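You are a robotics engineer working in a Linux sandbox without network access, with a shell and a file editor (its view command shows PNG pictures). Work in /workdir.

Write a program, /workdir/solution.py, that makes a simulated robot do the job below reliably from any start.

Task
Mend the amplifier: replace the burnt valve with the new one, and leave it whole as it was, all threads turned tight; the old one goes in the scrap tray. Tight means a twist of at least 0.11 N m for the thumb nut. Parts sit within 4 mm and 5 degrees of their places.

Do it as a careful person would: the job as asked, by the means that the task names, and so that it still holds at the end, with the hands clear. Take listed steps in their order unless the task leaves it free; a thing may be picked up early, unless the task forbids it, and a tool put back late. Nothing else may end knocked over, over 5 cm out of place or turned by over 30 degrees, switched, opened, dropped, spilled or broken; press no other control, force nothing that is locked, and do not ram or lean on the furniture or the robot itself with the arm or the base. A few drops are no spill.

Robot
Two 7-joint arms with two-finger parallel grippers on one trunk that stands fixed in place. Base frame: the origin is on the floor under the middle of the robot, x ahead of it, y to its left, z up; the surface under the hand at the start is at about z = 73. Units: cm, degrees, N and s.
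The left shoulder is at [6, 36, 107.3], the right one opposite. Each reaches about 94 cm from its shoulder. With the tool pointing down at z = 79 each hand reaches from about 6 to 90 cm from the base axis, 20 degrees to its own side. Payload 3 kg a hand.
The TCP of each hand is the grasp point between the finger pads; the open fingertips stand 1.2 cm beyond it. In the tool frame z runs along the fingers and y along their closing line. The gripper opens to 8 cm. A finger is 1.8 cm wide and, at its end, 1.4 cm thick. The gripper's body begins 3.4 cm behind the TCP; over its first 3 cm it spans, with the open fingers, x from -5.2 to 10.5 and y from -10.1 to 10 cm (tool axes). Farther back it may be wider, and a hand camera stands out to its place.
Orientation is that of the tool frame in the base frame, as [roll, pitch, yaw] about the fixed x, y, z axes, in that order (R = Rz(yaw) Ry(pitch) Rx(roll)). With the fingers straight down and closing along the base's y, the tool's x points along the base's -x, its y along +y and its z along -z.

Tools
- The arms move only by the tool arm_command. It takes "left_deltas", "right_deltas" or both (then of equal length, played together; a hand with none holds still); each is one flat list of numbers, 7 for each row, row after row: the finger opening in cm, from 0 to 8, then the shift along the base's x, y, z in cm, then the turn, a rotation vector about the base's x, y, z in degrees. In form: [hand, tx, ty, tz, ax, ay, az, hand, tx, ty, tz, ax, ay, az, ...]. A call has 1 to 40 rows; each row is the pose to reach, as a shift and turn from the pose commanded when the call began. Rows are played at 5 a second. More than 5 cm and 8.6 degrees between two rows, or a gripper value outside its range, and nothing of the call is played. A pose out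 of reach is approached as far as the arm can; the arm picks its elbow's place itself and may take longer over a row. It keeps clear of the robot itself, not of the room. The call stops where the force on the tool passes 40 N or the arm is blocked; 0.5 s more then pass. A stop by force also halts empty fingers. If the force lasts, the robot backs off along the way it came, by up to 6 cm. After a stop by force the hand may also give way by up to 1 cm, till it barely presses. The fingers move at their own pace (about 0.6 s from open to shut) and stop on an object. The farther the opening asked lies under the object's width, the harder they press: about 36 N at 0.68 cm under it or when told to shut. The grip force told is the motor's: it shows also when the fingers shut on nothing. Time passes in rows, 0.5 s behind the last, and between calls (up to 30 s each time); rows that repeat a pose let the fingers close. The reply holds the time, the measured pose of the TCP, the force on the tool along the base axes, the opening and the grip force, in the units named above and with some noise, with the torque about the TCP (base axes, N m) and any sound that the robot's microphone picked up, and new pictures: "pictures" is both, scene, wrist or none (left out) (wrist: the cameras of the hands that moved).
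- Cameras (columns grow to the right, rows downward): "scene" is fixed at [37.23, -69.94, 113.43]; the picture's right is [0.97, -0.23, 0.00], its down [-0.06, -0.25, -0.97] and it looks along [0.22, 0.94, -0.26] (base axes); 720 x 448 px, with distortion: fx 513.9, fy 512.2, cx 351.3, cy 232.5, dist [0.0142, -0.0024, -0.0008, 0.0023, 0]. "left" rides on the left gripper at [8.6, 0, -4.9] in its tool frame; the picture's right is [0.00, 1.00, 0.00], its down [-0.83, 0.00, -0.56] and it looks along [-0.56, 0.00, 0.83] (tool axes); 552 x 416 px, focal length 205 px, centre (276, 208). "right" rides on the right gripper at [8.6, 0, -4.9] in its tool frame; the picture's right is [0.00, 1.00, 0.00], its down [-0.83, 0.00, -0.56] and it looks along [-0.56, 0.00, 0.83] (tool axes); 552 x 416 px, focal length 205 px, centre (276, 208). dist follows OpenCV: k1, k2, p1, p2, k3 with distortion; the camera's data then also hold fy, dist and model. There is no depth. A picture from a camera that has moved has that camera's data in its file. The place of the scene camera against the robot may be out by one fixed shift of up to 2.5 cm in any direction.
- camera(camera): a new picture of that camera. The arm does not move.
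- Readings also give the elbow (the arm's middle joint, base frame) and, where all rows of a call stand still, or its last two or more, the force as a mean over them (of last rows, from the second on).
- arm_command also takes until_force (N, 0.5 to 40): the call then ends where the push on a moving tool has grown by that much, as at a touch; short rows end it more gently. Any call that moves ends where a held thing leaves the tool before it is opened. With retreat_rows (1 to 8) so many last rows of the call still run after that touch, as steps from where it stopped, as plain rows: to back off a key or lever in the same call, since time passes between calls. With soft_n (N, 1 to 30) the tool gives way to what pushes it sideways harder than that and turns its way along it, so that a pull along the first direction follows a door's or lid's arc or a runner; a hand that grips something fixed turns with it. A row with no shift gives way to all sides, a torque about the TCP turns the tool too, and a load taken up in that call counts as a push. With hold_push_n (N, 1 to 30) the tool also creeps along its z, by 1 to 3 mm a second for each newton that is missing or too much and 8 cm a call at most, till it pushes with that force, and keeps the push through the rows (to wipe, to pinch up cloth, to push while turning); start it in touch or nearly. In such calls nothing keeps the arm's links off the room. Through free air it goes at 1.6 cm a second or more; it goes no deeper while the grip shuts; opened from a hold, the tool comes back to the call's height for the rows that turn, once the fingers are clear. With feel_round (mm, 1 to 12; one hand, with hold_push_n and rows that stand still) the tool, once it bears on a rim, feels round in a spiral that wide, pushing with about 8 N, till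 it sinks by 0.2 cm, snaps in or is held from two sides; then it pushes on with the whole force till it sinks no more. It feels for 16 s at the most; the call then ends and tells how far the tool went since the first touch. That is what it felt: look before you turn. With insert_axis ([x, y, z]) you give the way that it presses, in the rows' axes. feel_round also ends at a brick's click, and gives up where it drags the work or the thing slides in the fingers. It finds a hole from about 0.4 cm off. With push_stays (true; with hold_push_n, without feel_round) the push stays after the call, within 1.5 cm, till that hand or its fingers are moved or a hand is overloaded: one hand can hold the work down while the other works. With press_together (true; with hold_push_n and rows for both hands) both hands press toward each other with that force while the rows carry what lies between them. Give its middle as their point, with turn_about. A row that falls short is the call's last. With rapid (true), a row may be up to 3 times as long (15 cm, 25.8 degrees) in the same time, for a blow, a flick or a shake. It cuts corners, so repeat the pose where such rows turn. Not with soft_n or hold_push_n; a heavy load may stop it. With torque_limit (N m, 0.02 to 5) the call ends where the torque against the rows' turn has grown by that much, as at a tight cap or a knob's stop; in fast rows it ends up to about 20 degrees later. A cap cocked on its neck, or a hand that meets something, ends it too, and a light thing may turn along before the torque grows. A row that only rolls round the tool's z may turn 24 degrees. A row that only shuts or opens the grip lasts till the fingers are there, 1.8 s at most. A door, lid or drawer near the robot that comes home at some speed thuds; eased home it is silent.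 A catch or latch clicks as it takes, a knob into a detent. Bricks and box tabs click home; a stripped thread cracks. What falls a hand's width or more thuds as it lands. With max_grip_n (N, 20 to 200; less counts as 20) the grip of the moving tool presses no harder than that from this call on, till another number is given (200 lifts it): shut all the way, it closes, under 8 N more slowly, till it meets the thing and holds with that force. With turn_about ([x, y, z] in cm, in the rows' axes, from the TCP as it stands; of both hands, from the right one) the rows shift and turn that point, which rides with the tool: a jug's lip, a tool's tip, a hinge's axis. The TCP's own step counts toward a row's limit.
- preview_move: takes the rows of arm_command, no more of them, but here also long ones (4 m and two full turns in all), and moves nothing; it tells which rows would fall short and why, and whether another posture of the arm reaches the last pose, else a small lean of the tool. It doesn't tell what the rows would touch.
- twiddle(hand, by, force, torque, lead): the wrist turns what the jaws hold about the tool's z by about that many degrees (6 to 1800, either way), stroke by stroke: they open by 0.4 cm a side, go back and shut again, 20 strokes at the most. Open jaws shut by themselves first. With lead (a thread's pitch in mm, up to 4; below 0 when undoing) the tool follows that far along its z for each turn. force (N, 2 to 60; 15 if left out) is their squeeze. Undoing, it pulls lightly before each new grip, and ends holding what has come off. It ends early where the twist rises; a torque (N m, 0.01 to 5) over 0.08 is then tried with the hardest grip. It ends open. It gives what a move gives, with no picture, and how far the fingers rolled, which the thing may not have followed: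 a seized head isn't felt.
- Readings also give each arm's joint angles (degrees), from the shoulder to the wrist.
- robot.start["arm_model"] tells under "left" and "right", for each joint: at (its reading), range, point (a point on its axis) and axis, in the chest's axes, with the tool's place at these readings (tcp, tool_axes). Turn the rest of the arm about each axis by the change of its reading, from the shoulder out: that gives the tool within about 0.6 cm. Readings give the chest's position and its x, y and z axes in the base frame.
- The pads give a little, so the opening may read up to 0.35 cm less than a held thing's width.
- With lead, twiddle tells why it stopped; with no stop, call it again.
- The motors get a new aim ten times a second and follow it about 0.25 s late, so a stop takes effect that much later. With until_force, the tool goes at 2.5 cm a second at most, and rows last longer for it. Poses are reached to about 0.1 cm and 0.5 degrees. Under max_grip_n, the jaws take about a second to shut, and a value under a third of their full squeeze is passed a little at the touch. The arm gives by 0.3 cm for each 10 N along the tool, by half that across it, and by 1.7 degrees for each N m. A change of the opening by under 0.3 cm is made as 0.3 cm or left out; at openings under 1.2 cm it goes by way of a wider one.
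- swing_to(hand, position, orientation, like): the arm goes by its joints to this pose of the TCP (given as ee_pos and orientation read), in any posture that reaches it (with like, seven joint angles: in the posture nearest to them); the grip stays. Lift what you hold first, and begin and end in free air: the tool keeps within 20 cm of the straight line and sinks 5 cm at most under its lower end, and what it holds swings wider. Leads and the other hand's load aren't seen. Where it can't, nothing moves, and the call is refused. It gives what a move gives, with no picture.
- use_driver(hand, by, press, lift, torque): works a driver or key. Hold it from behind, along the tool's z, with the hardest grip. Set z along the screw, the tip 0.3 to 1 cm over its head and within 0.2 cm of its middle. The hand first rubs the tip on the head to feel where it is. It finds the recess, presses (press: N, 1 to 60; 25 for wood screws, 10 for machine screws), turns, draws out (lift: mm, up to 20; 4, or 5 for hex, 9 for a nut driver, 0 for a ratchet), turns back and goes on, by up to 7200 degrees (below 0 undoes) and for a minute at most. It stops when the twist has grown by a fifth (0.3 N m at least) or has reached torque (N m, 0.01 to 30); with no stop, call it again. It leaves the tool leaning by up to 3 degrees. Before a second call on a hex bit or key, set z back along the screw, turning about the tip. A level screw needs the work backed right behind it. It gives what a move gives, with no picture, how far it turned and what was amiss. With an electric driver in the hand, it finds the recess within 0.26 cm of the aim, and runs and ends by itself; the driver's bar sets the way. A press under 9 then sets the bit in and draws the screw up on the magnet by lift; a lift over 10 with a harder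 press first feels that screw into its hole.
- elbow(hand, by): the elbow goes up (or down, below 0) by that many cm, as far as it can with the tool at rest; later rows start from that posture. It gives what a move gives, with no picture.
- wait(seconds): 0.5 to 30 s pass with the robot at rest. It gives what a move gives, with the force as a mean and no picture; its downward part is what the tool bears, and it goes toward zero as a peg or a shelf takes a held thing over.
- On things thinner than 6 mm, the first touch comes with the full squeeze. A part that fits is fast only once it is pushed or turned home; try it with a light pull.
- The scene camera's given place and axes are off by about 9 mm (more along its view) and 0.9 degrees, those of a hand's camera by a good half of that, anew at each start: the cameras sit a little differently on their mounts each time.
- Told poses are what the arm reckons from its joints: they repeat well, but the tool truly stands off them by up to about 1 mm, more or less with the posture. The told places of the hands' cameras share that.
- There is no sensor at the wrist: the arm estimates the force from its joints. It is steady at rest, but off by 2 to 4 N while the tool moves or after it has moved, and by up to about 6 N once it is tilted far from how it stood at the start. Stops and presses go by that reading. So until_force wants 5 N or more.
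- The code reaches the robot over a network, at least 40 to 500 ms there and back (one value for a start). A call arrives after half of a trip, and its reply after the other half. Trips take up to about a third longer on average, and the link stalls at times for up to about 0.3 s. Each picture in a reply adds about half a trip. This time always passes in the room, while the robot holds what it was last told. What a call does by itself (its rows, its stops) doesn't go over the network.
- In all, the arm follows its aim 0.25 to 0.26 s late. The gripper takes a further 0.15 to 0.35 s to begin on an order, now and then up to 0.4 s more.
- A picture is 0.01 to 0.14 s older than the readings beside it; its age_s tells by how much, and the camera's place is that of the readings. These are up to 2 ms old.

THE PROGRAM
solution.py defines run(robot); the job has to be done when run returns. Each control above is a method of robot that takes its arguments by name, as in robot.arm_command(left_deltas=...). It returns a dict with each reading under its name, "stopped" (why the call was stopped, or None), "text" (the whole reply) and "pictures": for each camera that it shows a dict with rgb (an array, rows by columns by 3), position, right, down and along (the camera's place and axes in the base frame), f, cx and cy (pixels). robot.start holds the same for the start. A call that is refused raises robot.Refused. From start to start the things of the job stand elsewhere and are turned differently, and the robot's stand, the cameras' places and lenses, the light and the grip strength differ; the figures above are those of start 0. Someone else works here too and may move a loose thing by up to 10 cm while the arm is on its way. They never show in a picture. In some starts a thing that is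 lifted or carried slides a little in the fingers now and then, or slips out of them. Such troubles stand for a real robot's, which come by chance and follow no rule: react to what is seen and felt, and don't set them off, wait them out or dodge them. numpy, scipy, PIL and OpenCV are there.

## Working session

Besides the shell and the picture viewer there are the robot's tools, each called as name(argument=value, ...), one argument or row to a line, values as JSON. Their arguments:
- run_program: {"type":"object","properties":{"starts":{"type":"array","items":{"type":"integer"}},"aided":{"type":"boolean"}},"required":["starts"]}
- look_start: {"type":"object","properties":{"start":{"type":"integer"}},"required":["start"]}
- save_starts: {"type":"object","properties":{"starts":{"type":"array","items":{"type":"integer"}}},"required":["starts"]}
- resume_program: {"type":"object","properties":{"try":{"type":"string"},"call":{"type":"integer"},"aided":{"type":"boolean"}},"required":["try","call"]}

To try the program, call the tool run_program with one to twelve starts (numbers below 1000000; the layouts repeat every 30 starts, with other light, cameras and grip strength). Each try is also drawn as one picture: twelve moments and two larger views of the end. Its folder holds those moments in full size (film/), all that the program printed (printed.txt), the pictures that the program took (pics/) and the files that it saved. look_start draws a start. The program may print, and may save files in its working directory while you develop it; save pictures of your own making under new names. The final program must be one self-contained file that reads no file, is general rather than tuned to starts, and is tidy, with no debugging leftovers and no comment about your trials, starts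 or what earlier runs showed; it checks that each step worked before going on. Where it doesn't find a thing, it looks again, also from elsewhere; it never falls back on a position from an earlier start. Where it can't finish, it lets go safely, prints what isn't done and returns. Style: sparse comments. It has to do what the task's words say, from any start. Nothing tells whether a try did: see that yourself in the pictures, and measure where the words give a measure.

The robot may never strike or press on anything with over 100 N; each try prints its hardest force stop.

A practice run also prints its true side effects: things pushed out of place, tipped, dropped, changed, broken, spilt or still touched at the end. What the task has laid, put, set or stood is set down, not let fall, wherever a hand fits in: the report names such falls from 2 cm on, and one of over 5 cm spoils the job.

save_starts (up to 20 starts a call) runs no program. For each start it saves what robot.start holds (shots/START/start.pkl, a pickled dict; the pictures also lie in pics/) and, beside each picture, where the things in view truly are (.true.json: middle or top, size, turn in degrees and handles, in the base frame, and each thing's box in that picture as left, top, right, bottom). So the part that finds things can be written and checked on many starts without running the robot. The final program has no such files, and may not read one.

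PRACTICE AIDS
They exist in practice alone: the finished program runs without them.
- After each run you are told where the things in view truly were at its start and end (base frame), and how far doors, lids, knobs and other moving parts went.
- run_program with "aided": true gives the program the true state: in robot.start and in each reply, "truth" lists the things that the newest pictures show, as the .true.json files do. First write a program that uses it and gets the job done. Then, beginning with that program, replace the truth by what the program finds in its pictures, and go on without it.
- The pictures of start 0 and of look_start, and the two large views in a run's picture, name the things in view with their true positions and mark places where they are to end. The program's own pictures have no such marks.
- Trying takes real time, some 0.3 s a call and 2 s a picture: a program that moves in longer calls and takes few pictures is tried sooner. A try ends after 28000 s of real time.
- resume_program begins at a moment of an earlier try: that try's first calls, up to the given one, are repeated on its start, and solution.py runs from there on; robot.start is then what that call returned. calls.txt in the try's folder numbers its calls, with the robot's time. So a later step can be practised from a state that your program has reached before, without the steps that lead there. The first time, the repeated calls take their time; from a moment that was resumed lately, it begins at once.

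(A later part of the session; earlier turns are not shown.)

```bash
cd /workdir && cat src/job.py
```

```text
# The job

TRIES, BACK = 9, 19
LOOKOUTS = ((-14, -10), (-14, 14), (4, -24), (4, 24), (-10, -42), (-10, 44), (16, -10), (16, 12), (-28, -16), (-28, 16),
            (14, -36), (14, 38))
FALL_LOOKOUTS = ((0, 14), (4, 42), (-16, 20), (-12, -12), (8, -18))
MEETING = np.array([45, 0, 102.0])
BASE_GRIP, SIDEWAYS = MEETING - 4.4 * UP, spin(X, 90) @ upright(90)
PROBES = np.vstack([np.zeros(3), circle(0.25, 0, n=4), circle(0.5, 0, n=8)])


class Job:
    def __init__(self, robot):
        self.robot = robot
        self.left, self.right = Arm(robot, "left"), Arm(robot, "right")
        self.nuts = [Part("thumb nut", ANY_NUT, NUT_BODY, self.left if y > 0 else self.right, (x, y, 0, PLATE),
                          (-13.8 + x, 2.55 * y), sure=0.85) for x, y, _ in sorted(STUDS, key=lambda stud: -stud[1])]
        self.cage = Part("valve cage", CAGE, CAGE_BODY, self.left, (0, 0, -90, 79.2), (-1, 29),
                         (-90, -45, 0, 45), lookout=106)
        self.damper = Part("valve damper", DAMPER, DAMPER_BODY, self.left, (0, -1.7, -90, 86.5), (-14, 32), (0, -90))
        self.burnt = Part("burnt valve", BURNT, VALVE_BODY, self.right, parking=(-17, -14))
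        self.valve = Part("new valve", VALVE, VALVE_BODY, self.right, parking=(-17, -14))
        self.tray = Part("scrap tray", TRAY, None, self.right, parking=(6, -20))
        self.socket, self.decoys = None, []

    def steps(self):
        return [("find the amplifier with the left hand", self.calibrate, self.left),
                ("find the amplifier with the right hand", self.calibrate, self.right),
                *[("take a thumb nut off", self.take_off, nut) for nut in self.nuts[::-1]],
                ("take the cage off", self.take_off, self.cage),
                ("take the damper off", self.take_off, self.damper),
                ("put the burnt valve in the scrap tray", self.scrap, self.burnt),
                ("plug the new valve in", self.plug_in, self.valve),
                ("put the damper back", self.put_back, self.damper),
                ("put the cage back", self.put_back, self.cage),
                *[("turn a thumb nut tight", self.screw_on, nut) for nut in self.nuts]]

    def attempt(self, step, *what):
        for tried in range(TRIES):
            try:
                if tried:
                    self.settle()
                if self.cage.astray and step != self.finish:
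                    self.stand_cage()
                step(*what)
                return True
            except (Setback, self.robot.Refused) as trouble:
                print(f"Setback: {trouble}")
        return False

    def settle(self):
        """Let things come to rest, and get both hands empty and clear."""
        reply = self.robot.wait(seconds=3)
        for arm in (self.left, self.right):
            arm.read(reply, anew=True)
            if not arm.load:
                arm.release(min(8.0, max(arm.opening, arm.gap + 1.0)))
                arm.rise()
        for arm in (self.right, self.left):
            if arm.load:
                self.put_aside(arm)

    def finish(self):
        self.settle()
        self.left.rest()
        self.right.rest()

    def other(self, arm):
        return self.right if arm is self.left else self.left

    def use(self, arm):
        self.other(arm).rest()
        return arm

    # Finding things

    def rough_amp(self, arm):
        for y in (9, -8, 26):
            self.use(arm).travel(np.array([52, y, 110.0]), upright(0), 8.0)
            place, alike = search(arm.look(), WHOLE_AMP, [62, 5, 0], 35, 0.8, np.arange(-24, 25, 4.0))
            if alike > 0.65:
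                return place
        raise Setback("the amplifier is not to be seen")

    def calibrate(self, arm):
        """Work out the amplifier's place and the camera's mounting from the nuts, seen from several sides."""
        amp = self.rough_amp(arm)
        middle = amp.at(0, 6 * arm.sign, 98)
        poses = [(amp.at(-14, y * arm.sign, 106), upright(0)) for y in (26, 10)]
        sights = []
        for pos, rot in poses + [(middle, arm.facing(middle, roll)) for roll in (95, 20, -55, -130)]:
            self.use(arm).travel(pos, rot, 8.0)
            view = arm.look()
            sights += [(view, stud, pixel) for stud in STUDS
                       if (pixel := nut_pixel(view, amp.at(*stud[:2], 90.2))) is not None]

        def misses(n):
            out = [0.6 * (n[:6] - arm.mount), [5 * (n[9] - 90.2)]]
            for view, stud, pixel in sights:
                view.remount(n[:6])
                out.append(view.project(Place(n[6:8], n[8]).at(*stud[:2], n[9])) - pixel)
            return np.concatenate(out)

        solved = least_squares(misses, [*arm.mount, *amp.xy, amp.yaw, 90.2], loss="soft_l1", f_scale=0.4)
        if len(sights) < 9 or np.median(np.abs(solved.fun[7:])) > 0.5:
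            raise Setback("the thumb nuts were not seen well enough")
        arm.mount, arm.amp = solved.x[:6], Place(solved.x[6:8], solved.x[8])

    def check_amp(self, arm):
        """Look whether the amplifier has moved, and follow it; gives the view."""
        amp = arm.amp
        self.use(arm).travel(amp.at(0, 0, 97), upright(amp.yaw), 8.0)
        view = arm.look()
        marks = stud_marks(self.nuts, self.cage.fitted)
        place, alike = search(view, marks, amp.at(), 1.0, 0.15, amp.yaw + np.arange(-3, 3.1))
        if alike < 0.45:
            rough, _ = search(view, CAGED_AMP if self.cage.fitted else OPEN_AMP, amp.at(), 13, 0.6,
                              amp.yaw + np.arange(-45, 46, 3.0))
            place, alike = search(view, marks, rough.at(), 2.0, 0.15, rough.yaw + np.arange(-6, 6.1))
        if alike < 0.35:
            raise Setback("the amplifier's studs are not to be seen")
        if differ(amp.pose(), place.pose(), 0.3, 1.5):
            for each in (self.left, self.right):
                each.amp = Place.of(place.pose() @ inv(amp.pose()) @ each.amp.pose())
            return self.check_amp(arm)
        return view

    def blocks(self, arm, part):
        """The tall things that the hand has to clear while it handles a part."""
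        amp = arm.amp
        blocks = [Block(amp, (-5.7, 10.8), (-12.6, 12.6), CHASSIS), Block(amp, (-7.5, -5), (-12.6, 12.6), 77.6),
                  Block(amp, (-4, 4), (-10, 10), PLATE), Block(amp, (4, 10), (-9.5, 9.5), 87)]
        blocks += [Block(Place(amp.at(*nut.seat[:2])), (-half, half), (-half, half), 90.2)
                   for nut in self.nuts for half in [1.0 if nut.fitted else 0.3]]
        if self.cage.fitted:
            blocks.append(Block(amp, (-0.6, 0.6), (-4.5, 4.5), 91.9))
        elif part is not self.cage and self.cage.berth:
            blocks.append(Block(self.cage.berth, (-10, 10), (-4, 4), 85.7))
        return blocks

    def surroundings(self, arm, views, part, seen):
        """The blocks and all that the views show on the bench besides the part; what stands at its back may be tall."""
        but = carry(seen.pose, part.body) if seen else None
        return self.blocks(arm, part) + [Clutter(views, but),
                                         TallClutter(views, but, lambda cells: arm.amp.local(cells)[:, 0] > BACK)]

    def spot(self, arm, view, part, centre, radius):
        """The best sighting of a part on any of the surfaces it may rest on, or None."""
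        others = [arm.amp.at(*nut.seat[:2], 89.8) if nut.fitted else nut.near for nut in self.nuts if nut is not part]
        studs = carry(arm.amp.pose(), around(STUDS, grid([0], [0], range(80, 91))))

        def on(floor):
            def allowed(centres):
                x, y, _ = arm.amp.local(centres).T
                on_plate, on_amp = (abs(x) < 4) & (abs(y) < 10), (abs(x - 2.55) < 8.3) & (abs(y) < 12.6)
                ok = {BENCH: ~on_amp, CHASSIS: on_amp & ~(on_plate & self.cage.fitted)}.get(floor, on_plate)
                if part not in self.nuts:
                    return ok & (x < BACK + 2)
                ok &= (x < BACK) | (view.shows("bench", centres[:, None] + circle(2, 0, n=8)).mean(1) > 0.45)
                return (ok & ~view.in_line(centres, others + self.decoys, 1.6)
                        & ~view.in_line(centres, studs if floor < PLATE else (), 0.8))
            return allowed

        floors = [BENCH] + [CHASSIS] * (part in self.nuts) + ([part.seat[3]] if part.seat else [])
        sightings = (part.spot(view, centre, radius, floor, on(floor)) for floor in floors)
        return max(filter(None, sightings), key=SHARE, default=None)

    def arm_for(self, part, place):
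        arms = [part.arm] + [self.other(part.arm)] * (part is not self.tray)
        return self.use(min(arms, key=lambda arm: max(arm.strain(place, arm.facing(place, -30)), 0.35)))

    def close_in(self, part, place):
        """Look at a place and follow a sighting till it lies below; gives the arm, its views and the sighting."""
        for _ in range(3):
            arm = self.arm_for(part, place)
            arm.hover(place, part.lookout)
            view = arm.look()
            seen = self.spot(arm, view, part, place, 2.5)
            if not seen or seen.share < part.sure:
                seen = max(filter(None, (seen, self.spot(arm, view, part, place, 24))), key=SHARE, default=None)
            if not seen:
                break
            if apart(seen.pos, place) < 6:
                return arm, [view], seen
            place = seen.pos
        return None

    def find(self, part):
        """Look round till a part is seen for sure, or else take the best of the doubtful sightings."""
        amp, doubtful = part.arm.amp, []
        first = amp.at(*part.seat[:2]) if part.fitted else amp.at(*part.parking) if part.near is None else part.near
        for place in [first] + sorted((amp.at(*xy) for xy in LOOKOUTS), key=lambda place: apart(place, first)):
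            found = self.close_in(part, place)
            if found and found[2].share >= part.sure:
                break
            doubtful += [found[2]] if found else []
        else:
            found = doubtful and self.close_in(part, max(doubtful, key=SHARE).pos)
        if not found:
            self.decoys, part.astray = [], True
            raise Setback(f"the {part.name} is not to be found")
        part.near, part.yaw = found[2].pos, found[2].place.yaw
        return found

    def find_fallen_cage(self):
        """Look from three sides at one place after another, and then at the cage itself."""
        cage, amp = self.cage, self.cage.arm.amp
        places = [amp.at() if cage.near is None else cage.near, *(amp.at(*xy) for xy in FALL_LOOKOUTS)]
        for _ in range(len(places) + 2):
            place = places.pop(0)
            arm, views = self.arm_for(cage, place), []
            for roll in (-120, 80, -20):
                arm.hover(place, cage.lookout, arm.facing(place, roll))
                views.append(arm.look())
            seen = cage_anyhow(views, place, 24, cage.yaw)
            if seen.share > 0.7 and apart(seen.pos, place) < 10:
                cage.near, cage.yaw = seen.pos, seen.place.yaw
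                return arm, views, seen
            places = [seen.pos, *places] if seen.share > 0.6 else [*places, place]
        raise Setback("the valve cage is not to be found")

    # Picking up and laying down

    def inspect(self, arm, views, rough, obstacles):
        """Look at a nut from two more sides to tell which way up it rests."""
        def above(grasp):
            return frame(8 * UP) @ rough.hand_pose(grasp)

        self.decoys.append(rough.pos)
        sides = arm.ranked(NUT.grasps, above, obstacles)
        second = next(side for side in sides if differ(side.pose, sides[0].pose, 3, 55))
        for side in (second, sides[0]):
            pose = above(side)
            while clearance(obstacles, carry(pose, hand(side.opening))) < 0.2:
                pose = frame(UP) @ pose
            arm.travel(*split(pose), side.opening)
            views.append(arm.look())
        seen = resting_nut(views, triangulate(views, rough))
        if seen.share < 0.5:
            raise Setback("what looked like a thumb nut is not one, or has moved")
        self.decoys.pop()
        return seen

    def plan_grasp(self, part, arm, views, seen):
        """The best grasp that there is room and reach for, and the sighting that it belongs to."""
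        obstacles = []
        if seen.floor == BENCH or part in self.nuts:
            tray = TRAY.spot(views[-1], seen.pos, 14)
            obstacles = self.surroundings(arm, views, part, seen) + (tray_walls(tray.place) if tray else [])
        if part in self.nuts:
            seen = self.inspect(arm, views, seen, obstacles)
        low = carry(seen.pose, part.body)[:, 2].max() < 81.8
        worth_trying = 0 if low and len(part.tried) > 1 else 12
        for grasp in arm.ranked(seen.look.grasps, seen.hand_pose, obstacles, part.tried)[:worth_trying]:
            pose = seen.hand_pose(grasp)
            if clearance(obstacles, carry(pose, hand(grasp.opening))) > -0.3 and arm.reaches(*split(pose)):
                part.tried.append(pose)
                return seen, grasp
        if low:
            part.tried = []
            self.drag_clear(part, arm, seen, obstacles)
        raise Setback(f"the {part.name} lay where no hand could grasp it")

    def drag_clear(self, part, arm, seen, obstacles):
        """Press on a part with shut fingers and draw it to where it can be grasped."""
        body = carry(seen.pose, part.body)
        top = level((body.min(0) + body.max(0)) / 2, body[:, 2].max() + 1.2)

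        def crowding(points, shift):
            swept = around(np.outer(np.linspace(0.2, 1, 5), shift), points)
            return 40 * sum((0.5 - obstacle.distance(swept)).clip(0).mean() for obstacle in obstacles)

        def toil(shift):
            effort = min(arm.effort(grasp, frame(shift) @ seen.hand_pose(grasp), obstacles) for grasp in seen.look.grasps)
            return effort + 0.02 * norm(shift) + crowding(body * [1, 1, 0] + BENCH * UP, shift)

        shift = min((shift for far in (4, 8, 12) for shift in circle(far, 0, n=12) if (top + shift)[0] > 39), key=toil)
        rot = min(map(upright, range(0, 360, 15)),
                  key=lambda rot: 10 * crowding(carry(frame(top, rot), hand(0)), shift) + arm.strain(top, rot))
        self.use(arm).travel(top + 2 * UP, rot, 0.1)
        if arm.touch(top[2] - 0.6) is not None:
            arm.play(arm.path(arm.aim + shift, rot, 0.4), hold_push_n=7)
            part.near = seen.pos + shift

    def pick(self, part, found, aside=False):
        """Take a part that has been found; tells whether its own arm now holds it the way it is fitted."""
        arm = found[0]
        seen, grasp = self.plan_grasp(part, *found)
        load, ready = Load(part, seen.look, grasp), arm is part.arm and grasp.handy and not aside
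        berth = (seen.place if seen.floor == BENCH else part.berth) if ready else self.free_place(arm, load, seen)
        pos, rot = split(seen.hand_pose(grasp))
< truncated lines 294-337 >
...arm.load
        seen = load.look.held(arm.look(), arm.pose @ load.pose)
        slid = seen is not None and differ(seen, arm.pose @ load.pose, *load.look.slack)
        if slid:
            load.pose = inv(arm.pose) @ seen
        return slid

    def free_place(self, arm, load, seen=None):
        """The bare stretch of bench nearest to a part's parking place where the hand can lay it."""
        part = load.part
        for xy in (part.parking, *LOOKOUTS[:4]):
            wish = arm.amp.at(*xy, BENCH)
            self.use(arm).hover(wish, part.lookout)
            obstacles = self.surroundings(arm, [arm.look()], part, seen)
            span = np.arange(-15, 15.1, 1.5)
            options = [(0.05 * apart(centre, wish) + 0.02 * k, Place(centre, yaw))
                       for centre in wish + grid(span, span, [0]) for k, yaw in enumerate(part.yaws)
                       if centre[0] > 39 and apart(centre, part.arm.shoulder) < 72]
            best = None
            for cost, place in sorted(options, key=lambda option: option[0]):
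                if best and cost > best[0]:
                    break
                pose = load.laid_at(place)
                pos, rot = load.hand_for(pose)
                cost += arm.strain(pos, rot) + part.arm.strain(place.at(), upright(place.yaw))
                footprint = carry(pose, part.body) * [1, 1, 0] + BENCH * UP
                if (cost < (best or [1.8])[0] and clearance(obstacles, footprint) > 2.8
                        and clearance(obstacles, carry(frame(pos, rot), HAND)) > 0.6 and arm.reaches(pos, rot)):
                    best = cost, place
            if best:
                return best[1]
        raise Setback(f"there is no room to lay the {part.name} down")

    def put_aside(self, arm):
        part = arm.load.part
        if arm is self.left and arm.load.look is STANDING_VALVE:
            arm = self.pass_to_right()
        load = arm.load
        part.berth = berth = part.berth or self.free_place(arm, load)
        pos, rot = load.hand_for(load.laid_at(berth))
        if part in self.nuts and arm.aim[2] > PLATE:
            self.via_side(arm, arm.aim_rot)
        self.convey(arm, pos + 4.5 * UP, rot)
        touched = arm.touch(pos[2] - 0.8, step=0.4)
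        if touched is not None and touched > pos[2] + 1.2:
            part.berth = Place(berth.xy + [-2, 3], berth.yaw) if part is self.cage else None
            raise Setback(f"the {part.name} met something on its way down")
        arm.release(load.grasp.opening)
        part.near, part.yaw = berth.at(z=BENCH + 1), berth.yaw
        arm.go(arm.aim + 4 * way_out(rot), step=1.2)

    def stand_cage(self):
        """Find the cage after a mishap and, if it has tumbled, stand it on the bench."""
        cage = self.cage
        found = arm, _, seen = self.find_fallen_cage()
        cage.fitted = seen.floor != BENCH
        if seen.look is not CAGE:
            self.pick(cage, found, aside=True)
            arm.go(level(arm.aim, max(arm.aim[2], 88)), step=1.0)
            self.check_hold(arm)
            self.put_aside(arm)
        elif not cage.fitted:
            cage.berth = seen.place
        cage.astray = False

    # Stripping and rebuilding

    def take_off(self, part):
        arm = part.arm
        if part.fitted and part in self.nuts:
            part.berth = self.free_place(arm, Load(part, NUT))
            self.unscrew(part)
        else:
            if part.fitted:
                self.check_amp(arm)
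            found = arm, _, seen = self.find(part)
            if seen.floor == BENCH and seen.share >= part.sure:
                part.fitted = False
                return
            self.pick(part, found, aside=True)
        self.put_aside(arm)

    def unscrew(self, nut):
        arm, load = nut.arm, Load(nut, NUT)
        self.check_amp(arm)
        axis = arm.amp.at(*nut.seat[:2])
        arm.travel(level(axis, ABOVE), arm.stroke_start(1, axis), 2.8)
        if not NUT.spot(arm.look(), axis, 0.7, PLATE):
            nut.fitted, nut.near = False, axis
            raise Setback("a thumb nut is not on its stud")
        arm.go(level(axis, 92), step=1.5)
        arm.trim()
        arm.reach_down(90.3)
        arm.strokes(11, 1, axis)
        arm.release(2.8)
        arm.go(arm.aim, upright(nut.berth.yaw))
        arm.grip(load)
        if arm.touch(arm.aim[2] + 1.5, 8.0, 0.3) is not None:
            arm.release(2.8)
            raise Setback("a thumb nut is still on its thread")
        nut.fitted = False

    def put_back(self, part):
        """Lower the damper or the cage on to its seat, probing round where it stands on something."""
        view = self.check_amp(part.arm)
        if part.fitted and part.at_home(self.find(part)[2]):
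            return
        if part is self.cage and not part.fitted and not self.damper.at_home(self.damper.home().again(view)):
            self.put_back(self.damper)
        arm, home = self.fetch(part), part.home()
        pos, rot = arm.load.hand_for(home.pose)
        self.convey(arm, level(pos, 91 + pos[2] - home.floor), rot)
        self.check_hold(arm)
        pos, rot = arm.load.hand_for(home.pose)
        arm.go(level(pos, arm.aim[2]), rot)
        arm.trim()
        for offset in PROBES:
            arm.go(level(pos + offset, arm.aim[2]))
            touched = arm.touch(pos[2] - 0.7, step=0.4)
            if touched is None or touched < pos[2] + 0.3:
                break
            arm.go(level(arm.aim, touched + 0.7))
        if touched is None or touched > pos[2] + 0.3:
            raise Setback(f"the {part.name} did not find its seat")
        arm.release(arm.load.grasp.opening)
        part.fitted, part.yaw = True, home.place.yaw
        arm.go(arm.aim + 7 * UP, step=1.5)
        if not part.at_home(home.again(arm.look())):
            part.astray = True
            raise Setback(f"the {part.name} does not sit in its place")

    def screw_on(self, nut):
        arm = nut.arm
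        self.check_amp(arm)
        axis = arm.amp.at(*nut.seat[:2])
        if nut.fitted:
            arm.travel(level(axis, 92), arm.stroke_start(-1, axis), 2.8)
            arm.reach_down(90.72)
        else:
            self.set_on_stud(self.fetch(nut), axis)
        arm.strokes(11, -1, axis)
        arm.release(2.8)
        arm.go(level(axis, 90.3), arm.facing(axis, -15))
        reply = arm.read(self.robot.twiddle(hand=arm.side, by=400, force=60, torque=0.17, lead=0.8), anew=True)
        arm.release(2.8)
        arm.go(level(axis, 92.4), step=1.5)
        arm.release(0.0)
        touched = arm.touch(90.9, step=0.2)
        arm.rise()
        if touched is None or touched < 91.25:
            nut.fitted = False
            raise Setback("a thumb nut is not on its stud")
        if touched > 91.65:
            self.take_off(nut)
            raise Setback("a thumb nut has not run down its stud")
        if "stopped:" not in reply["text"].partition("fingers rolled")[2]:
            raise Setback("a thumb nut does not feel tight")

    def set_on_stud(self, arm, axis):
        nut = arm.load.part
        rot = arm.aim_rot if arm.strain(axis, arm.aim_rot) < 0.3 else arm.facing(axis, -30)
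        if arm.aim[2] < PLATE:
            self.via_side(arm, rot)
        self.convey(arm, level(axis, 92.3), rot)
        if self.check_hold(arm):
            raise Setback("a thumb nut has slid in the fingers")
        arm.trim()
        touched = arm.touch(90.45, step=0.15)
        if touched is not None and touched > 91.05:
            arm.play([(arm.opening, arm.aim, arm.aim_rot)] * 3, hold_push_n=8, feel_round=5)
            touched = arm.pos[2]
        if touched is None or touched > 91.05:
            raise Setback("a thumb nut did not find its stud")
        arm.release(2.8)
        nut.fitted, nut.near = True, level(axis, PLATE + 1)
        arm.go(level(axis, 90.72))
        arm.go(arm.aim, arm.stroke_start(-1, axis))

    # The valves

    def pass_to_right(self):
        """Hand a valve from the left hand, which holds it from above, to the right, which takes its base."""
        top, side = self.left, self.right
        part = top.load.part
        self.use(top).travel(MEETING, upright(0))
        side.opening = 5.0
        side.go(BASE_GRIP - 12 * Y, SIDEWAYS)
        try:
            side.go(BASE_GRIP - 5 * Y, step=2.0)
            if side.move(BASE_GRIP, step=0.5, until_force=8):
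                raise Setback(f"the right hand met the {part.name} too early")
            side.grip(Load(part, part.look))
            top.peel_off()
            top.go(MEETING + 7 * UP, step=1.5)
            top.rest()
        finally:
            self.part_hands()
        return side

    def pass_to_left(self):
        top, side = self.left, self.right
        side.travel(BASE_GRIP - 12 * Y, upright(90))
        side.go(BASE_GRIP - 6 * Y, SIDEWAYS)
        side.go(BASE_GRIP)
        try:
            top.travel(MEETING + 7 * UP, upright(0), 4.6)
            top.go(MEETING + 3.8 * UP)
            top.reach_down(MEETING[2])
            top.grip(Load(side.load.part, STANDING_VALVE))
            side.release(4.6)
        finally:
            if not top.load:
                top.go(MEETING + 7 * UP, step=1.5)
                top.rest()
            self.part_hands()
        side.rest()

    def part_hands(self):
        self.right.go(BASE_GRIP - 9 * Y, step=1.5)
        self.right.go(BASE_GRIP - 28 * Y, upright(90))

    def socket_taken(self):
        """Look whether a valve stands in the burnt one's socket, which is first told by that valve's milky cap."""
        view, amp = self.check_amp(self.left), self.left.amp
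        if self.socket is None:
            caps = {y: view.sample(view.rgb.mean(2), view.project(amp.at(0, y, 87.5) + VALVE_CAP)) for y in SOCKETS}
            milky = [y for y, cap in caps.items() if np.ptp(np.percentile(cap, (10, 90))) < 0.3 * np.median(cap)]
            if len(milky) != 1:
                raise Setback("the burnt valve cannot be told from the sound one")
            self.socket = milky[0]
        return view.shows("black", amp.at(0, self.socket) + VALVE_FOOT).mean() > 0.55

    def unplug(self, burnt):
        arm = self.left
        arm.travel(arm.amp.at(0, self.socket, 90), upright(arm.amp.yaw - 90), 4.4)
        arm.trim()
        arm.reach_down(85.55)
        arm.grip(Load(burnt, STANDING_VALVE))
        if arm.move(level(arm.aim, 88), step=0.3):
            arm.release(4.4)
            raise Setback("the burnt valve does not come out")
        arm.rise()

    def scrap(self, burnt):
        if self.socket_taken():
            self.unplug(burnt)
            self.pass_to_right()
        elif self.scrapped():
            return
        else:
            self.fetch(burnt)
        arm, _, tray = self.find(self.tray)
        obstacles, opening = tray_walls(tray.place) + self.blocks(arm, burnt), arm.load.grasp.width + 0.8

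        def laid(way):
            flip, skew, roll, dx, dy, lift = way
            return tray.place.pose(75 + lift) @ frame([dx, dy, 0], spin(UP, flip + skew) @ spin(X, roll) @ LYING)

        def merit(way):
            pos, rot = arm.load.hand_for(laid(way))
            room = clearance(obstacles, carry(frame(pos, rot), hand(opening)))
            return min(room, 0.6) - np.abs(way) @ [0, 0.004, 0.008, 0.05, 0.02, 0.2] - arm.strain(pos, rot)

        pose = laid(max(product((0, 180), (0, -10, 10), (0, -10, 10), (0, -1, 1), (0, -0.5, 0.5), (0, 0.6, 1.2)), key=merit))
        pos, rot = arm.load.hand_for(pose)
        arm.travel(pos + 4.5 * UP, rot)
        if not tray.again(arm.look().cut_off(carry(arm.pose @ arm.load.pose, burnt.body))):
            raise Setback("the scrap tray is no longer where it was seen")
        touched = arm.touch(pos[2] - 0.3, step=0.3)
        if touched is not None and touched > pos[2] + 1.0:
            raise Setback("the burnt valve met the tray's rim")
        arm.release(opening)
        burnt.near = pose[:3, 3]
        arm.go(pos + 5 * UP, step=1.2)
        if not self.scrapped():
            raise Setback("the burnt valve is not seen in the tray")

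    def scrapped(self):
        _, (view,), tray = self.find(self.tray)
        yaws = tray.place.yaw + np.add.outer((0, 180), np.arange(-40, 41, 10)).ravel()
        return search(view, BURNT.marks[:2], level(tray.pos, 75), 2, 0.5, yaws)[1] > 0.68

    def plug_in(self, valve):
        arm, taken = self.left, self.socket_taken()
        axis, rot = arm.amp.at(0, self.socket), upright(arm.amp.yaw - 90)
        if not taken:
            self.fetch(valve)
            self.pass_to_left()
            arm.travel(level(axis, 89), rot)
            arm.trim()
            self.find_socket(arm, axis)
            arm.release(4.4)
            valve.near = axis
            arm.go(level(axis, arm.aim[2]))
        else:
            arm.travel(level(axis, 90), rot, 4.4)
        arm.reach_down(85.7)
        arm.grip(Load(valve, STANDING_VALVE))
        self.press_home(arm, axis)

    def press_home(self, arm, axis):
        """Push the held valve down till it snaps in, let go, and feel where its top stands."""
        load, arm.load, arm.sounds = arm.load, None, ""
        for force in (25, 36):
            if "snap" not in arm.sounds:
                arm.move(level(arm.aim, 83.7), step=0.15, until_force=force)
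                arm.go(level(arm.aim, 85.6))
        arm.peel_off()
        arm.go(level(axis, 91), step=1.5)
        arm.release(0.0)
        if arm.gap > 2:
            arm.load = load
            raise Setback("the new valve came out again with the fingers")
        top = arm.touch(88.2, step=0.2)
        if top is not None and "snap" not in arm.sounds.rpartition("pop")[2]:
            arm.move(level(axis, 87), step=0.15, until_force=36)
        arm.go(level(axis, 91))
        if top is None or top > 89 and "snap" not in arm.sounds.rpartition("pop")[2]:
            raise Setback("the new valve has not snapped home")

    def find_socket(self, arm, axis):
        """Probe with the held valve till its spigot drops into the socket."""
        heights = []
        for offset in PROBES:
            arm.go(level(axis + offset, arm.aim[2]))
            heights.append(arm.touch(85.0))
            if heights[-1] is None:
                raise Setback("the new valve did not meet its socket")
            if heights[-1] < max(86.2, max(heights) - 0.6):
                return
            arm.go(level(arm.aim, heights[-1] + 1.4))
            if heights[-1] > heights[0] + 0.6:
                arm.go(level(axis, arm.aim[2]))
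                arm.touch(85.0)
                return
        raise Setback("the new valve did not find its socket")


def run(robot):
    job = Job(robot)
    steps = job.steps()
    while steps and job.attempt(*steps[0][1:]):
        del steps[0]
    clear = job.attempt(job.finish)
    undone = [name for name, *_ in steps] + ["get the hands empty and clear"] * (not clear)
    print("Not done: " + "; ".join(undone) if undone else "The amplifier is mended.")
```

```bash
cd /workdir && sed -n 290,340p src/job.py
```

```text
        seen, grasp = self.plan_grasp(part, *found)
        load, ready = Load(part, seen.look, grasp), arm is part.arm and grasp.handy and not aside
        berth = (seen.place if seen.floor == BENCH else part.berth) if ready else self.free_place(arm, load, seen)
        pos, rot = split(seen.hand_pose(grasp))
        back = 3.5 * way_out(rot)
        self.use(arm).travel(pos + back + 3.5 * UP, rot, grasp.opening)
        if closer := seen.again(arm.look()):
            pos, rot = split(closer.hand_pose(grasp))
            arm.go(pos + back, rot, 2.0)
        if not closer or not closer.again(arm.look()):
            raise Setback(f"the {part.name} is no longer where it was seen")
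        arm.trim()
        arm.reach(pos - level(pos + back, arm.aim[2]))
        arm.grip(load)
        part.fitted, part.berth, part.tried = False, berth, []
        arm.go(arm.aim + 2.5 * UP, step=0.7)
        return ready

    def fetch(self, part):
        """Get a part into its own arm's fingers the way it is fitted, laying it out anew where that is needed."""
        for _ in range(TRIES):
            found = self.find(part)
            if self.pick(part, found):
                return found[0]
            self.put_aside(found[0])
        raise Setback(f"the {part.name} could not be laid out for a good grasp")

    def convey(self, arm, pos, rot):
        """Carry the load to a pose, no higher than the things on the way demand."""
        self.use(arm)
        rows = [(None, arm.aim, arm.aim_rot)] + arm.path(pos, rot, 2.0)
        swept = np.vstack([carry(frame(level(at, 0), turn), arm.body()) for _, at, turn in rows])
        blocks = self.blocks(arm, arm.load.part) + [
            Block(arm.amp, (-200, 200), (-200, 200), 76.3 if apart(pos, arm.aim) < 30 else 82),
            Block(arm.amp, (BACK + 3, 200), (-200, 200), 95)]
        over = max(pos[2], arm.aim[2], *(block.top + 0.8 - swept[near, 2].min() for block in blocks
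                                         if (near := block.distance(swept * [1, 1, 0]) < 1.0).any()))
        for goal, turn in ((level(arm.aim, over), arm.aim_rot), (level(pos, over), rot), (pos, rot)):
            if differ(frame(goal, turn), frame(arm.aim, arm.aim_rot), 0.05, 0.2):
                arm.go(goal, turn)

    def via_side(self, arm, rot):
        """Take a nut up or down beside the amplifier, where it would fall far from the bench's edges."""
        self.convey(arm, arm.amp.at(1, 22.5 * arm.sign, 78.8), rot)

    def check_hold(self, arm):
        """Look whether the load has slid in the fingers, and follow it; tells whether it has."""
        load = arm.load
        seen = load.look.held(arm.look(), arm.pose @ load.pose)
        slid = seen is not None and differ(seen, arm.pose @ load.pose, *load.look.slack)
        if slid:
```

```bash
cd /workdir && cat src/core.py src/arm.py
```

```text
"""Replace the amplifier's burnt valve: strip it, swap the valve, rebuild it. Lengths in cm, angles in degrees."""
from collections import namedtuple
from itertools import product
from operator import attrgetter

import cv2
import numpy as np
from numpy.linalg import inv, norm
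from scipy.optimize import least_squares
from scipy.spatial.transform import Rotation

BENCH, CHASSIS, PLATE, ABOVE = 73.0, 79.3, 88.9, 96.0
X, Y, UP = np.eye(3)


class Setback(Exception):
    """A step went wrong and may be tried again."""


# Geometry

def spin(axis, degrees):
    return Rotation.from_rotvec(np.radians(degrees) * np.asarray(axis, float)).as_matrix()


def upright(yaw):
    """Fingers down; at yaw 0 they close along y and the camera is on the robot's side."""
    return spin(UP, yaw) @ np.diag([-1.0, 1.0, -1.0])


def heading(v):
    return float(np.degrees(np.arctan2(v[1], v[0])))


def wrap(angle, period=360):
    return (angle + period / 2) % period - period / 2


def level(point, z):
    return np.array([point[0], point[1], z], float)


def apart(a, b):
    return float(np.hypot(a[0] - b[0], a[1] - b[1]))


def frame(pos, rot=np.eye(3)):
    pose = np.eye(4)
    pose[:3, :3], pose[:3, 3] = rot, pos
    return pose


def split(pose):
    return pose[:3, 3], pose[:3, :3]


def carry(pose, points):
    return points @ pose[:3, :3].T + pose[:3, 3]


def differ(a, b, cm, degrees):
    shift, turn = split(inv(a) @ b)
    return norm(shift) > cm or Rotation.from_matrix(turn).magnitude() > np.radians(degrees)


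def grid(xs, ys, zs):
    return np.stack(np.meshgrid(xs, ys, zs, indexing="ij"), -1).reshape(-1, 3).astype(float)


def circle(radius, *heights, n=24):
    a = np.linspace(0, 2 * np.pi, n, endpoint=False)
    return np.vstack([np.column_stack([radius * np.cos(a), radius * np.sin(a), np.full(n, z)]) for z in heights])


def corners(hx, hy, *heights):
    return grid((-hx, hx), (-hy, hy), heights)


def border(hx, hy, z):
    along = np.linspace(-0.8, 0.8, 4)
    return np.vstack([grid(hx * along, (-hy, hy), [z]), grid((-hx, hx), hy * along, [z])])


def box_edges(half, centre):
    """Points along the edges of a box, and the normals of the two faces that meet at each."""
    rows = [(centre + half * (s * one + t * two + k * along), s * one, t * two)
            for along, one, two in ((X, Y, UP), (Y, UP, X), (UP, X, Y)) for s, t in product((1, -1), repeat=2)
            for k in np.linspace(-0.85, 0.85, int(half @ along / 2) + 1)]
    return np.array(rows).transpose(1, 0, 2)


def slab(xs, ys, z):
    return grid(*(np.linspace(lo, hi, int((hi - lo) / 0.7) + 2) for lo, hi in (xs, ys)), [z])


def around(centres, *points):
    return (centres[:, None] + np.vstack(points)).reshape(-1, 3)


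class Place:
    """A position and yaw on the bench."""

    def __init__(self, xy, yaw=0.0):
        self.xy, self.yaw = np.array(xy[:2], float), float(yaw)

    @classmethod
    def of(cls, pose):
        return cls(pose[:2, 3], heading(pose[:, 0]))

    def pose(self, z=0.0):
        return frame(level(self.xy, z), spin(UP, self.yaw))

    def at(self, dx=0.0, dy=0.0, z=0.0):
        return carry(self.pose(), np.array([dx, dy, z]))

    def local(self, points):
        return carry(inv(self.pose()), points)


# The arms

def way_out(rot):
    return UP if rot[2, 2] < -0.96 else -rot[:, 2]


class Arm:
    def __init__(self, robot, side):
        self.robot, self.side = robot, side
        self.sign = 1 if side == "left" else -1
        self.shoulder = np.array([6, 36 * self.sign])
        self.amp, self.load, self.sounds = None, None, ""
        picture = self.read(robot.start, anew=True)["pictures"][side]
        self.opening = min(self.gap, 8.0)
        self.mount = np.concatenate([camera_axes(picture) @ (picture["position"] - self.pos), np.zeros(3)])

    def read(self, reply, anew=False):
        self.pos = np.array(reply[self.side + "_ee_pos"], float)
        self.rot = Rotation.from_euler("xyz", reply[self.side + "_orientation"], degrees=True).as_matrix()
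        self.gap, self.roll = reply[self.side + "_finger_gap"], reply[self.side + "_joint angles"][6]
        self.sounds += "".join(line for line in reply["text"].splitlines() if line.startswith("heard"))
        if anew:
            self.aim, self.aim_rot = self.pos, self.rot
        return reply

    @property
    def pose(self):
        return frame(self.pos, self.rot)

    def bearing(self, pos):
        return heading(pos[:2] - self.shoulder)

    def facing(self, pos, roll):
        """The upright hand whose last joint stands at about this angle."""
        return upright(self.bearing(pos) + self.sign * roll)

    def strain(self, pos, rot):
        """How awkward a pose is: about 1 where the arm no longer reaches it."""
        roll = wrap(self.sign * (heading(rot[:, 1]) - 90 - self.bearing(pos)) + 45) - 45
        reach = apart(pos - 20 * rot[:, 2], self.shoulder)
        return (0.1 * max(0, roll - 100, -170 - roll) + 0.001 * abs(roll + 30)
                + 0.2 * max(0, reach - 76) + 0.02 * max(0, 42 - reach) + 0.1 * max(0, -self.sign * self.bearing(pos) - 56))

    def effort(self, grasp, pose, obstacles):
        room = clearance(obstacles, carry(pose, hand(grasp.opening)))
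        return grasp.cost + self.strain(*split(pose)) + 1.5 * (room < 0.1) - min(room, 0.7)

    def ranked(self, grasps, pose_of, obstacles, tried=()):
        """The grasps in order of their ease and of the room they leave; those tried in vain come later."""
        def cost(grasp):
            pose = pose_of(grasp)
            return self.effort(grasp, pose, obstacles) + 0.6 * sum(not differ(pose, other, 0.9, 15) for other in tried)

        return sorted(grasps, key=cost)

    def deltas(self, poses):
        rows = []
        for opening, pos, rot in poses:
            turn = Rotation.from_matrix(rot @ self.aim_rot.T).as_rotvec(degrees=True)
            rows += [float(x) for x in (opening, *(pos - self.aim), *turn)]
        return {self.side + "_deltas": rows}

    def reaches(self, pos, rot):
        rows = self.path(level(pos, ABOVE), rot, 4.0)[::-2][::-1] + [(self.opening, pos, rot)]
        return "every row is in reach" in self.robot.preview_move(**self.deltas(rows))["text"]

    def play(self, poses, **options):
        reply = self.robot.arm_command(**self.deltas(poses), pictures="none", **options)
        self.opening, self.aim, self.aim_rot = poses[-1]
        self.read(reply, anew=bool(reply["stopped"]) or "hold_push_n" in options)
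        if self.load and (self.gap < self.load.grasp.width - 0.6 or "left the" in (reply["stopped"] or "")):
            part, self.load = self.load.part, None
            part.near, part.astray = self.pos, True
            raise Setback(f"the {part.name} slipped out of the fingers")
        return reply

    def path(self, pos, rot, step):
        """Rows to a pose, rolling the way that keeps the wrist within its range."""
        rel = self.aim_rot.T @ rot
        quat = Rotation.from_matrix(rel).as_quat()
        roll = np.degrees(2 * np.arctan2(quat[2], quat[3]))
        wrist = self.roll - self.sign * (self.bearing(pos) - self.bearing(self.pos))
        roll = min(roll + 360.0 * np.arange(-2, 3), key=lambda r: abs(wrist - self.sign * r + 45) + 0.1 * abs(r))
        swing = Rotation.from_matrix(rel @ spin(UP, -roll)).as_rotvec()
        shift, tilt = pos - self.aim, np.degrees(norm(swing))
        per_row = 20 if tilt < 0.01 and norm(shift) < 0.001 else 8
        n = max(1, int(np.ceil(max(norm(shift) / step, np.hypot(tilt, roll) / per_row))))
        return [(self.opening, self.aim + shift * t,
                 self.aim_rot @ Rotation.from_rotvec(swing * t).as_matrix() @ spin(UP, roll * t))
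                for t in np.arange(1, n + 1) / n]

    def move(self, pos, rot=None, step=None, **options):
        """Go straight to a pose; tells whether something stopped it."""
        step = step or (2.5 if self.load else 4.0)
        rows = self.path(np.array(pos, float), self.aim_rot if rot is None else rot, step)
        rows.append(rows[-1])
        return any(self.play(rows[k:k + 40], **options)["stopped"] for k in range(0, len(rows), 40))

    def go(self, pos, rot=None, step=None):
        """A move through free air, which has to arrive."""
        rot = self.aim_rot if rot is None else rot
        for slack in ((0.4, 1.6), (0.8, 4)):
            if self.move(pos, rot, step):
                break
            if not differ(self.pose, frame(pos, rot), *slack):
                return
            self.aim, self.aim_rot = self.pos, self.rot
        raise Setback(f"the {self.side} hand did not get where it was sent")

    def body(self):
        """Points on the hand and its load, in the tool's frame."""
        return np.vstack([hand(self.gap)] + ([carry(self.load.pose, self.load.part.body)] if self.load else []))

    def rise(self, *rots):
        """Up till the hand and its load clear everything on the bench, also in these attitudes."""
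        z = max(ABOVE, *(92.5 - (self.body() @ rot[2]).min() for rot in (self.aim_rot, *rots)))
        if self.aim[2] < z - 0.2:
            self.go(level(self.aim, z), step=2.0 if self.load else 3.0)
        return z

    def travel(self, pos, rot, opening=None):
        over = max(self.rise(rot), pos[2])
        if opening and not self.load:
            self.opening = opening
        self.go(level(pos, over), rot)
        if pos[2] < over:
            self.go(pos)

    def hover(self, place, z, rot=None):
        """Bring the camera over a place, or beside it if the hand is turned, as far as the arm reaches."""
        out = level(place + (5 * X if rot is None else 3 * rot[:, 0]), 0) - level(self.shoulder, 0)
        out *= np.clip(norm(out), 40, 75) / norm(out)
        self.travel(level(self.shoulder, z) + out, upright(0) if rot is None else rot, 8.0)

    def trim(self):
        """Take out the sideways error that a move has left."""
        error = level(self.aim - self.pos, 0)
        if norm(error) > 0.05:
            self.go(self.aim + error)

    def touch(self, z, force=7.0, step=0.25):
        """Sink to z or to the first touch; gives the height of the touch, or None."""
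        return self.pos[2] if self.move(level(self.aim, z), step=step, until_force=force) else None

    def reach(self, shift):
        goal = self.aim + shift
        if self.move(goal, step=0.45, until_force=7) and (goal - self.pos) @ shift > 0.25 * norm(shift):
            raise Setback("the fingers met something on their way in")

    def reach_down(self, z):
        self.reach((z - self.aim[2]) * UP)

    def grip(self, load):
        self.play([(max(0.0, load.grasp.width - 1.3), self.aim, self.aim_rot)] * 3)
        if not -0.3 < self.gap - load.grasp.width < 0.3 + load.grasp.askew:
            self.release(load.grasp.opening)
            raise Setback(f"the fingers did not get hold of the {load.part.name}")
        self.load = load

    def release(self, opening):
        self.load = None
        self.play([(opening, self.aim, self.aim_rot)] * 2)

    def peel_off(self):
        """Let go of a standing valve with a little twist, since its glass may cling to a pad."""
        self.release(4.3)
        self.play([(4.3, self.aim, self.aim_rot @ spin(UP, roll)) for roll in (6, 12, 12, 0, -12, -12, 0, 0)])

    def strokes(self, count, way, axis):
        """Turn a nut off (way 1) or on (way -1) in wide wrist strokes that follow its thread."""
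        rolls = np.linspace(-130, 100, 11)[::way * self.sign]
        heights = np.clip(self.aim[2] + way * 0.051 * np.linspace(0, count, 10 * count + 1), 90.3, 90.82)
        for k in range(count):
            zs = heights[10 * k:10 * k + 11]
            rows = [(1.1 if way > 0 else 1.45, level(axis, z), self.facing(axis, q)) for z, q in zip(zs, rolls)]
            rows.append(rows[-1])
            if k < count - 1:
                rows += [(2.8, level(axis, zs[-1]), self.facing(axis, q)) for q in (*rolls[::-1], rolls[0])]
            if self.play(rows)["stopped"]:
                raise Setback("the hand was stopped while turning a nut")

    def stroke_start(self, way, axis):
        return self.facing(axis, -130 if way * self.sign > 0 else 100)

    def look(self):
        return View(self.robot.camera(camera=self.side)["pictures"][self.side], self.pos, self.mount)

    def rest(self):
        pos = np.array([45, 46.0 * self.sign, 108])
        if norm(self.aim - pos) < 1:
            return
        try:
            self.travel(pos, upright(0), 8.0)
        except Setback:
            self.read(self.robot.swing_to(hand=self.side, position=list(pos), orientation=[180, 0, 180],
                                          like=[10, 0, 0, 110, 0, 70, 10]), anew=True)
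```

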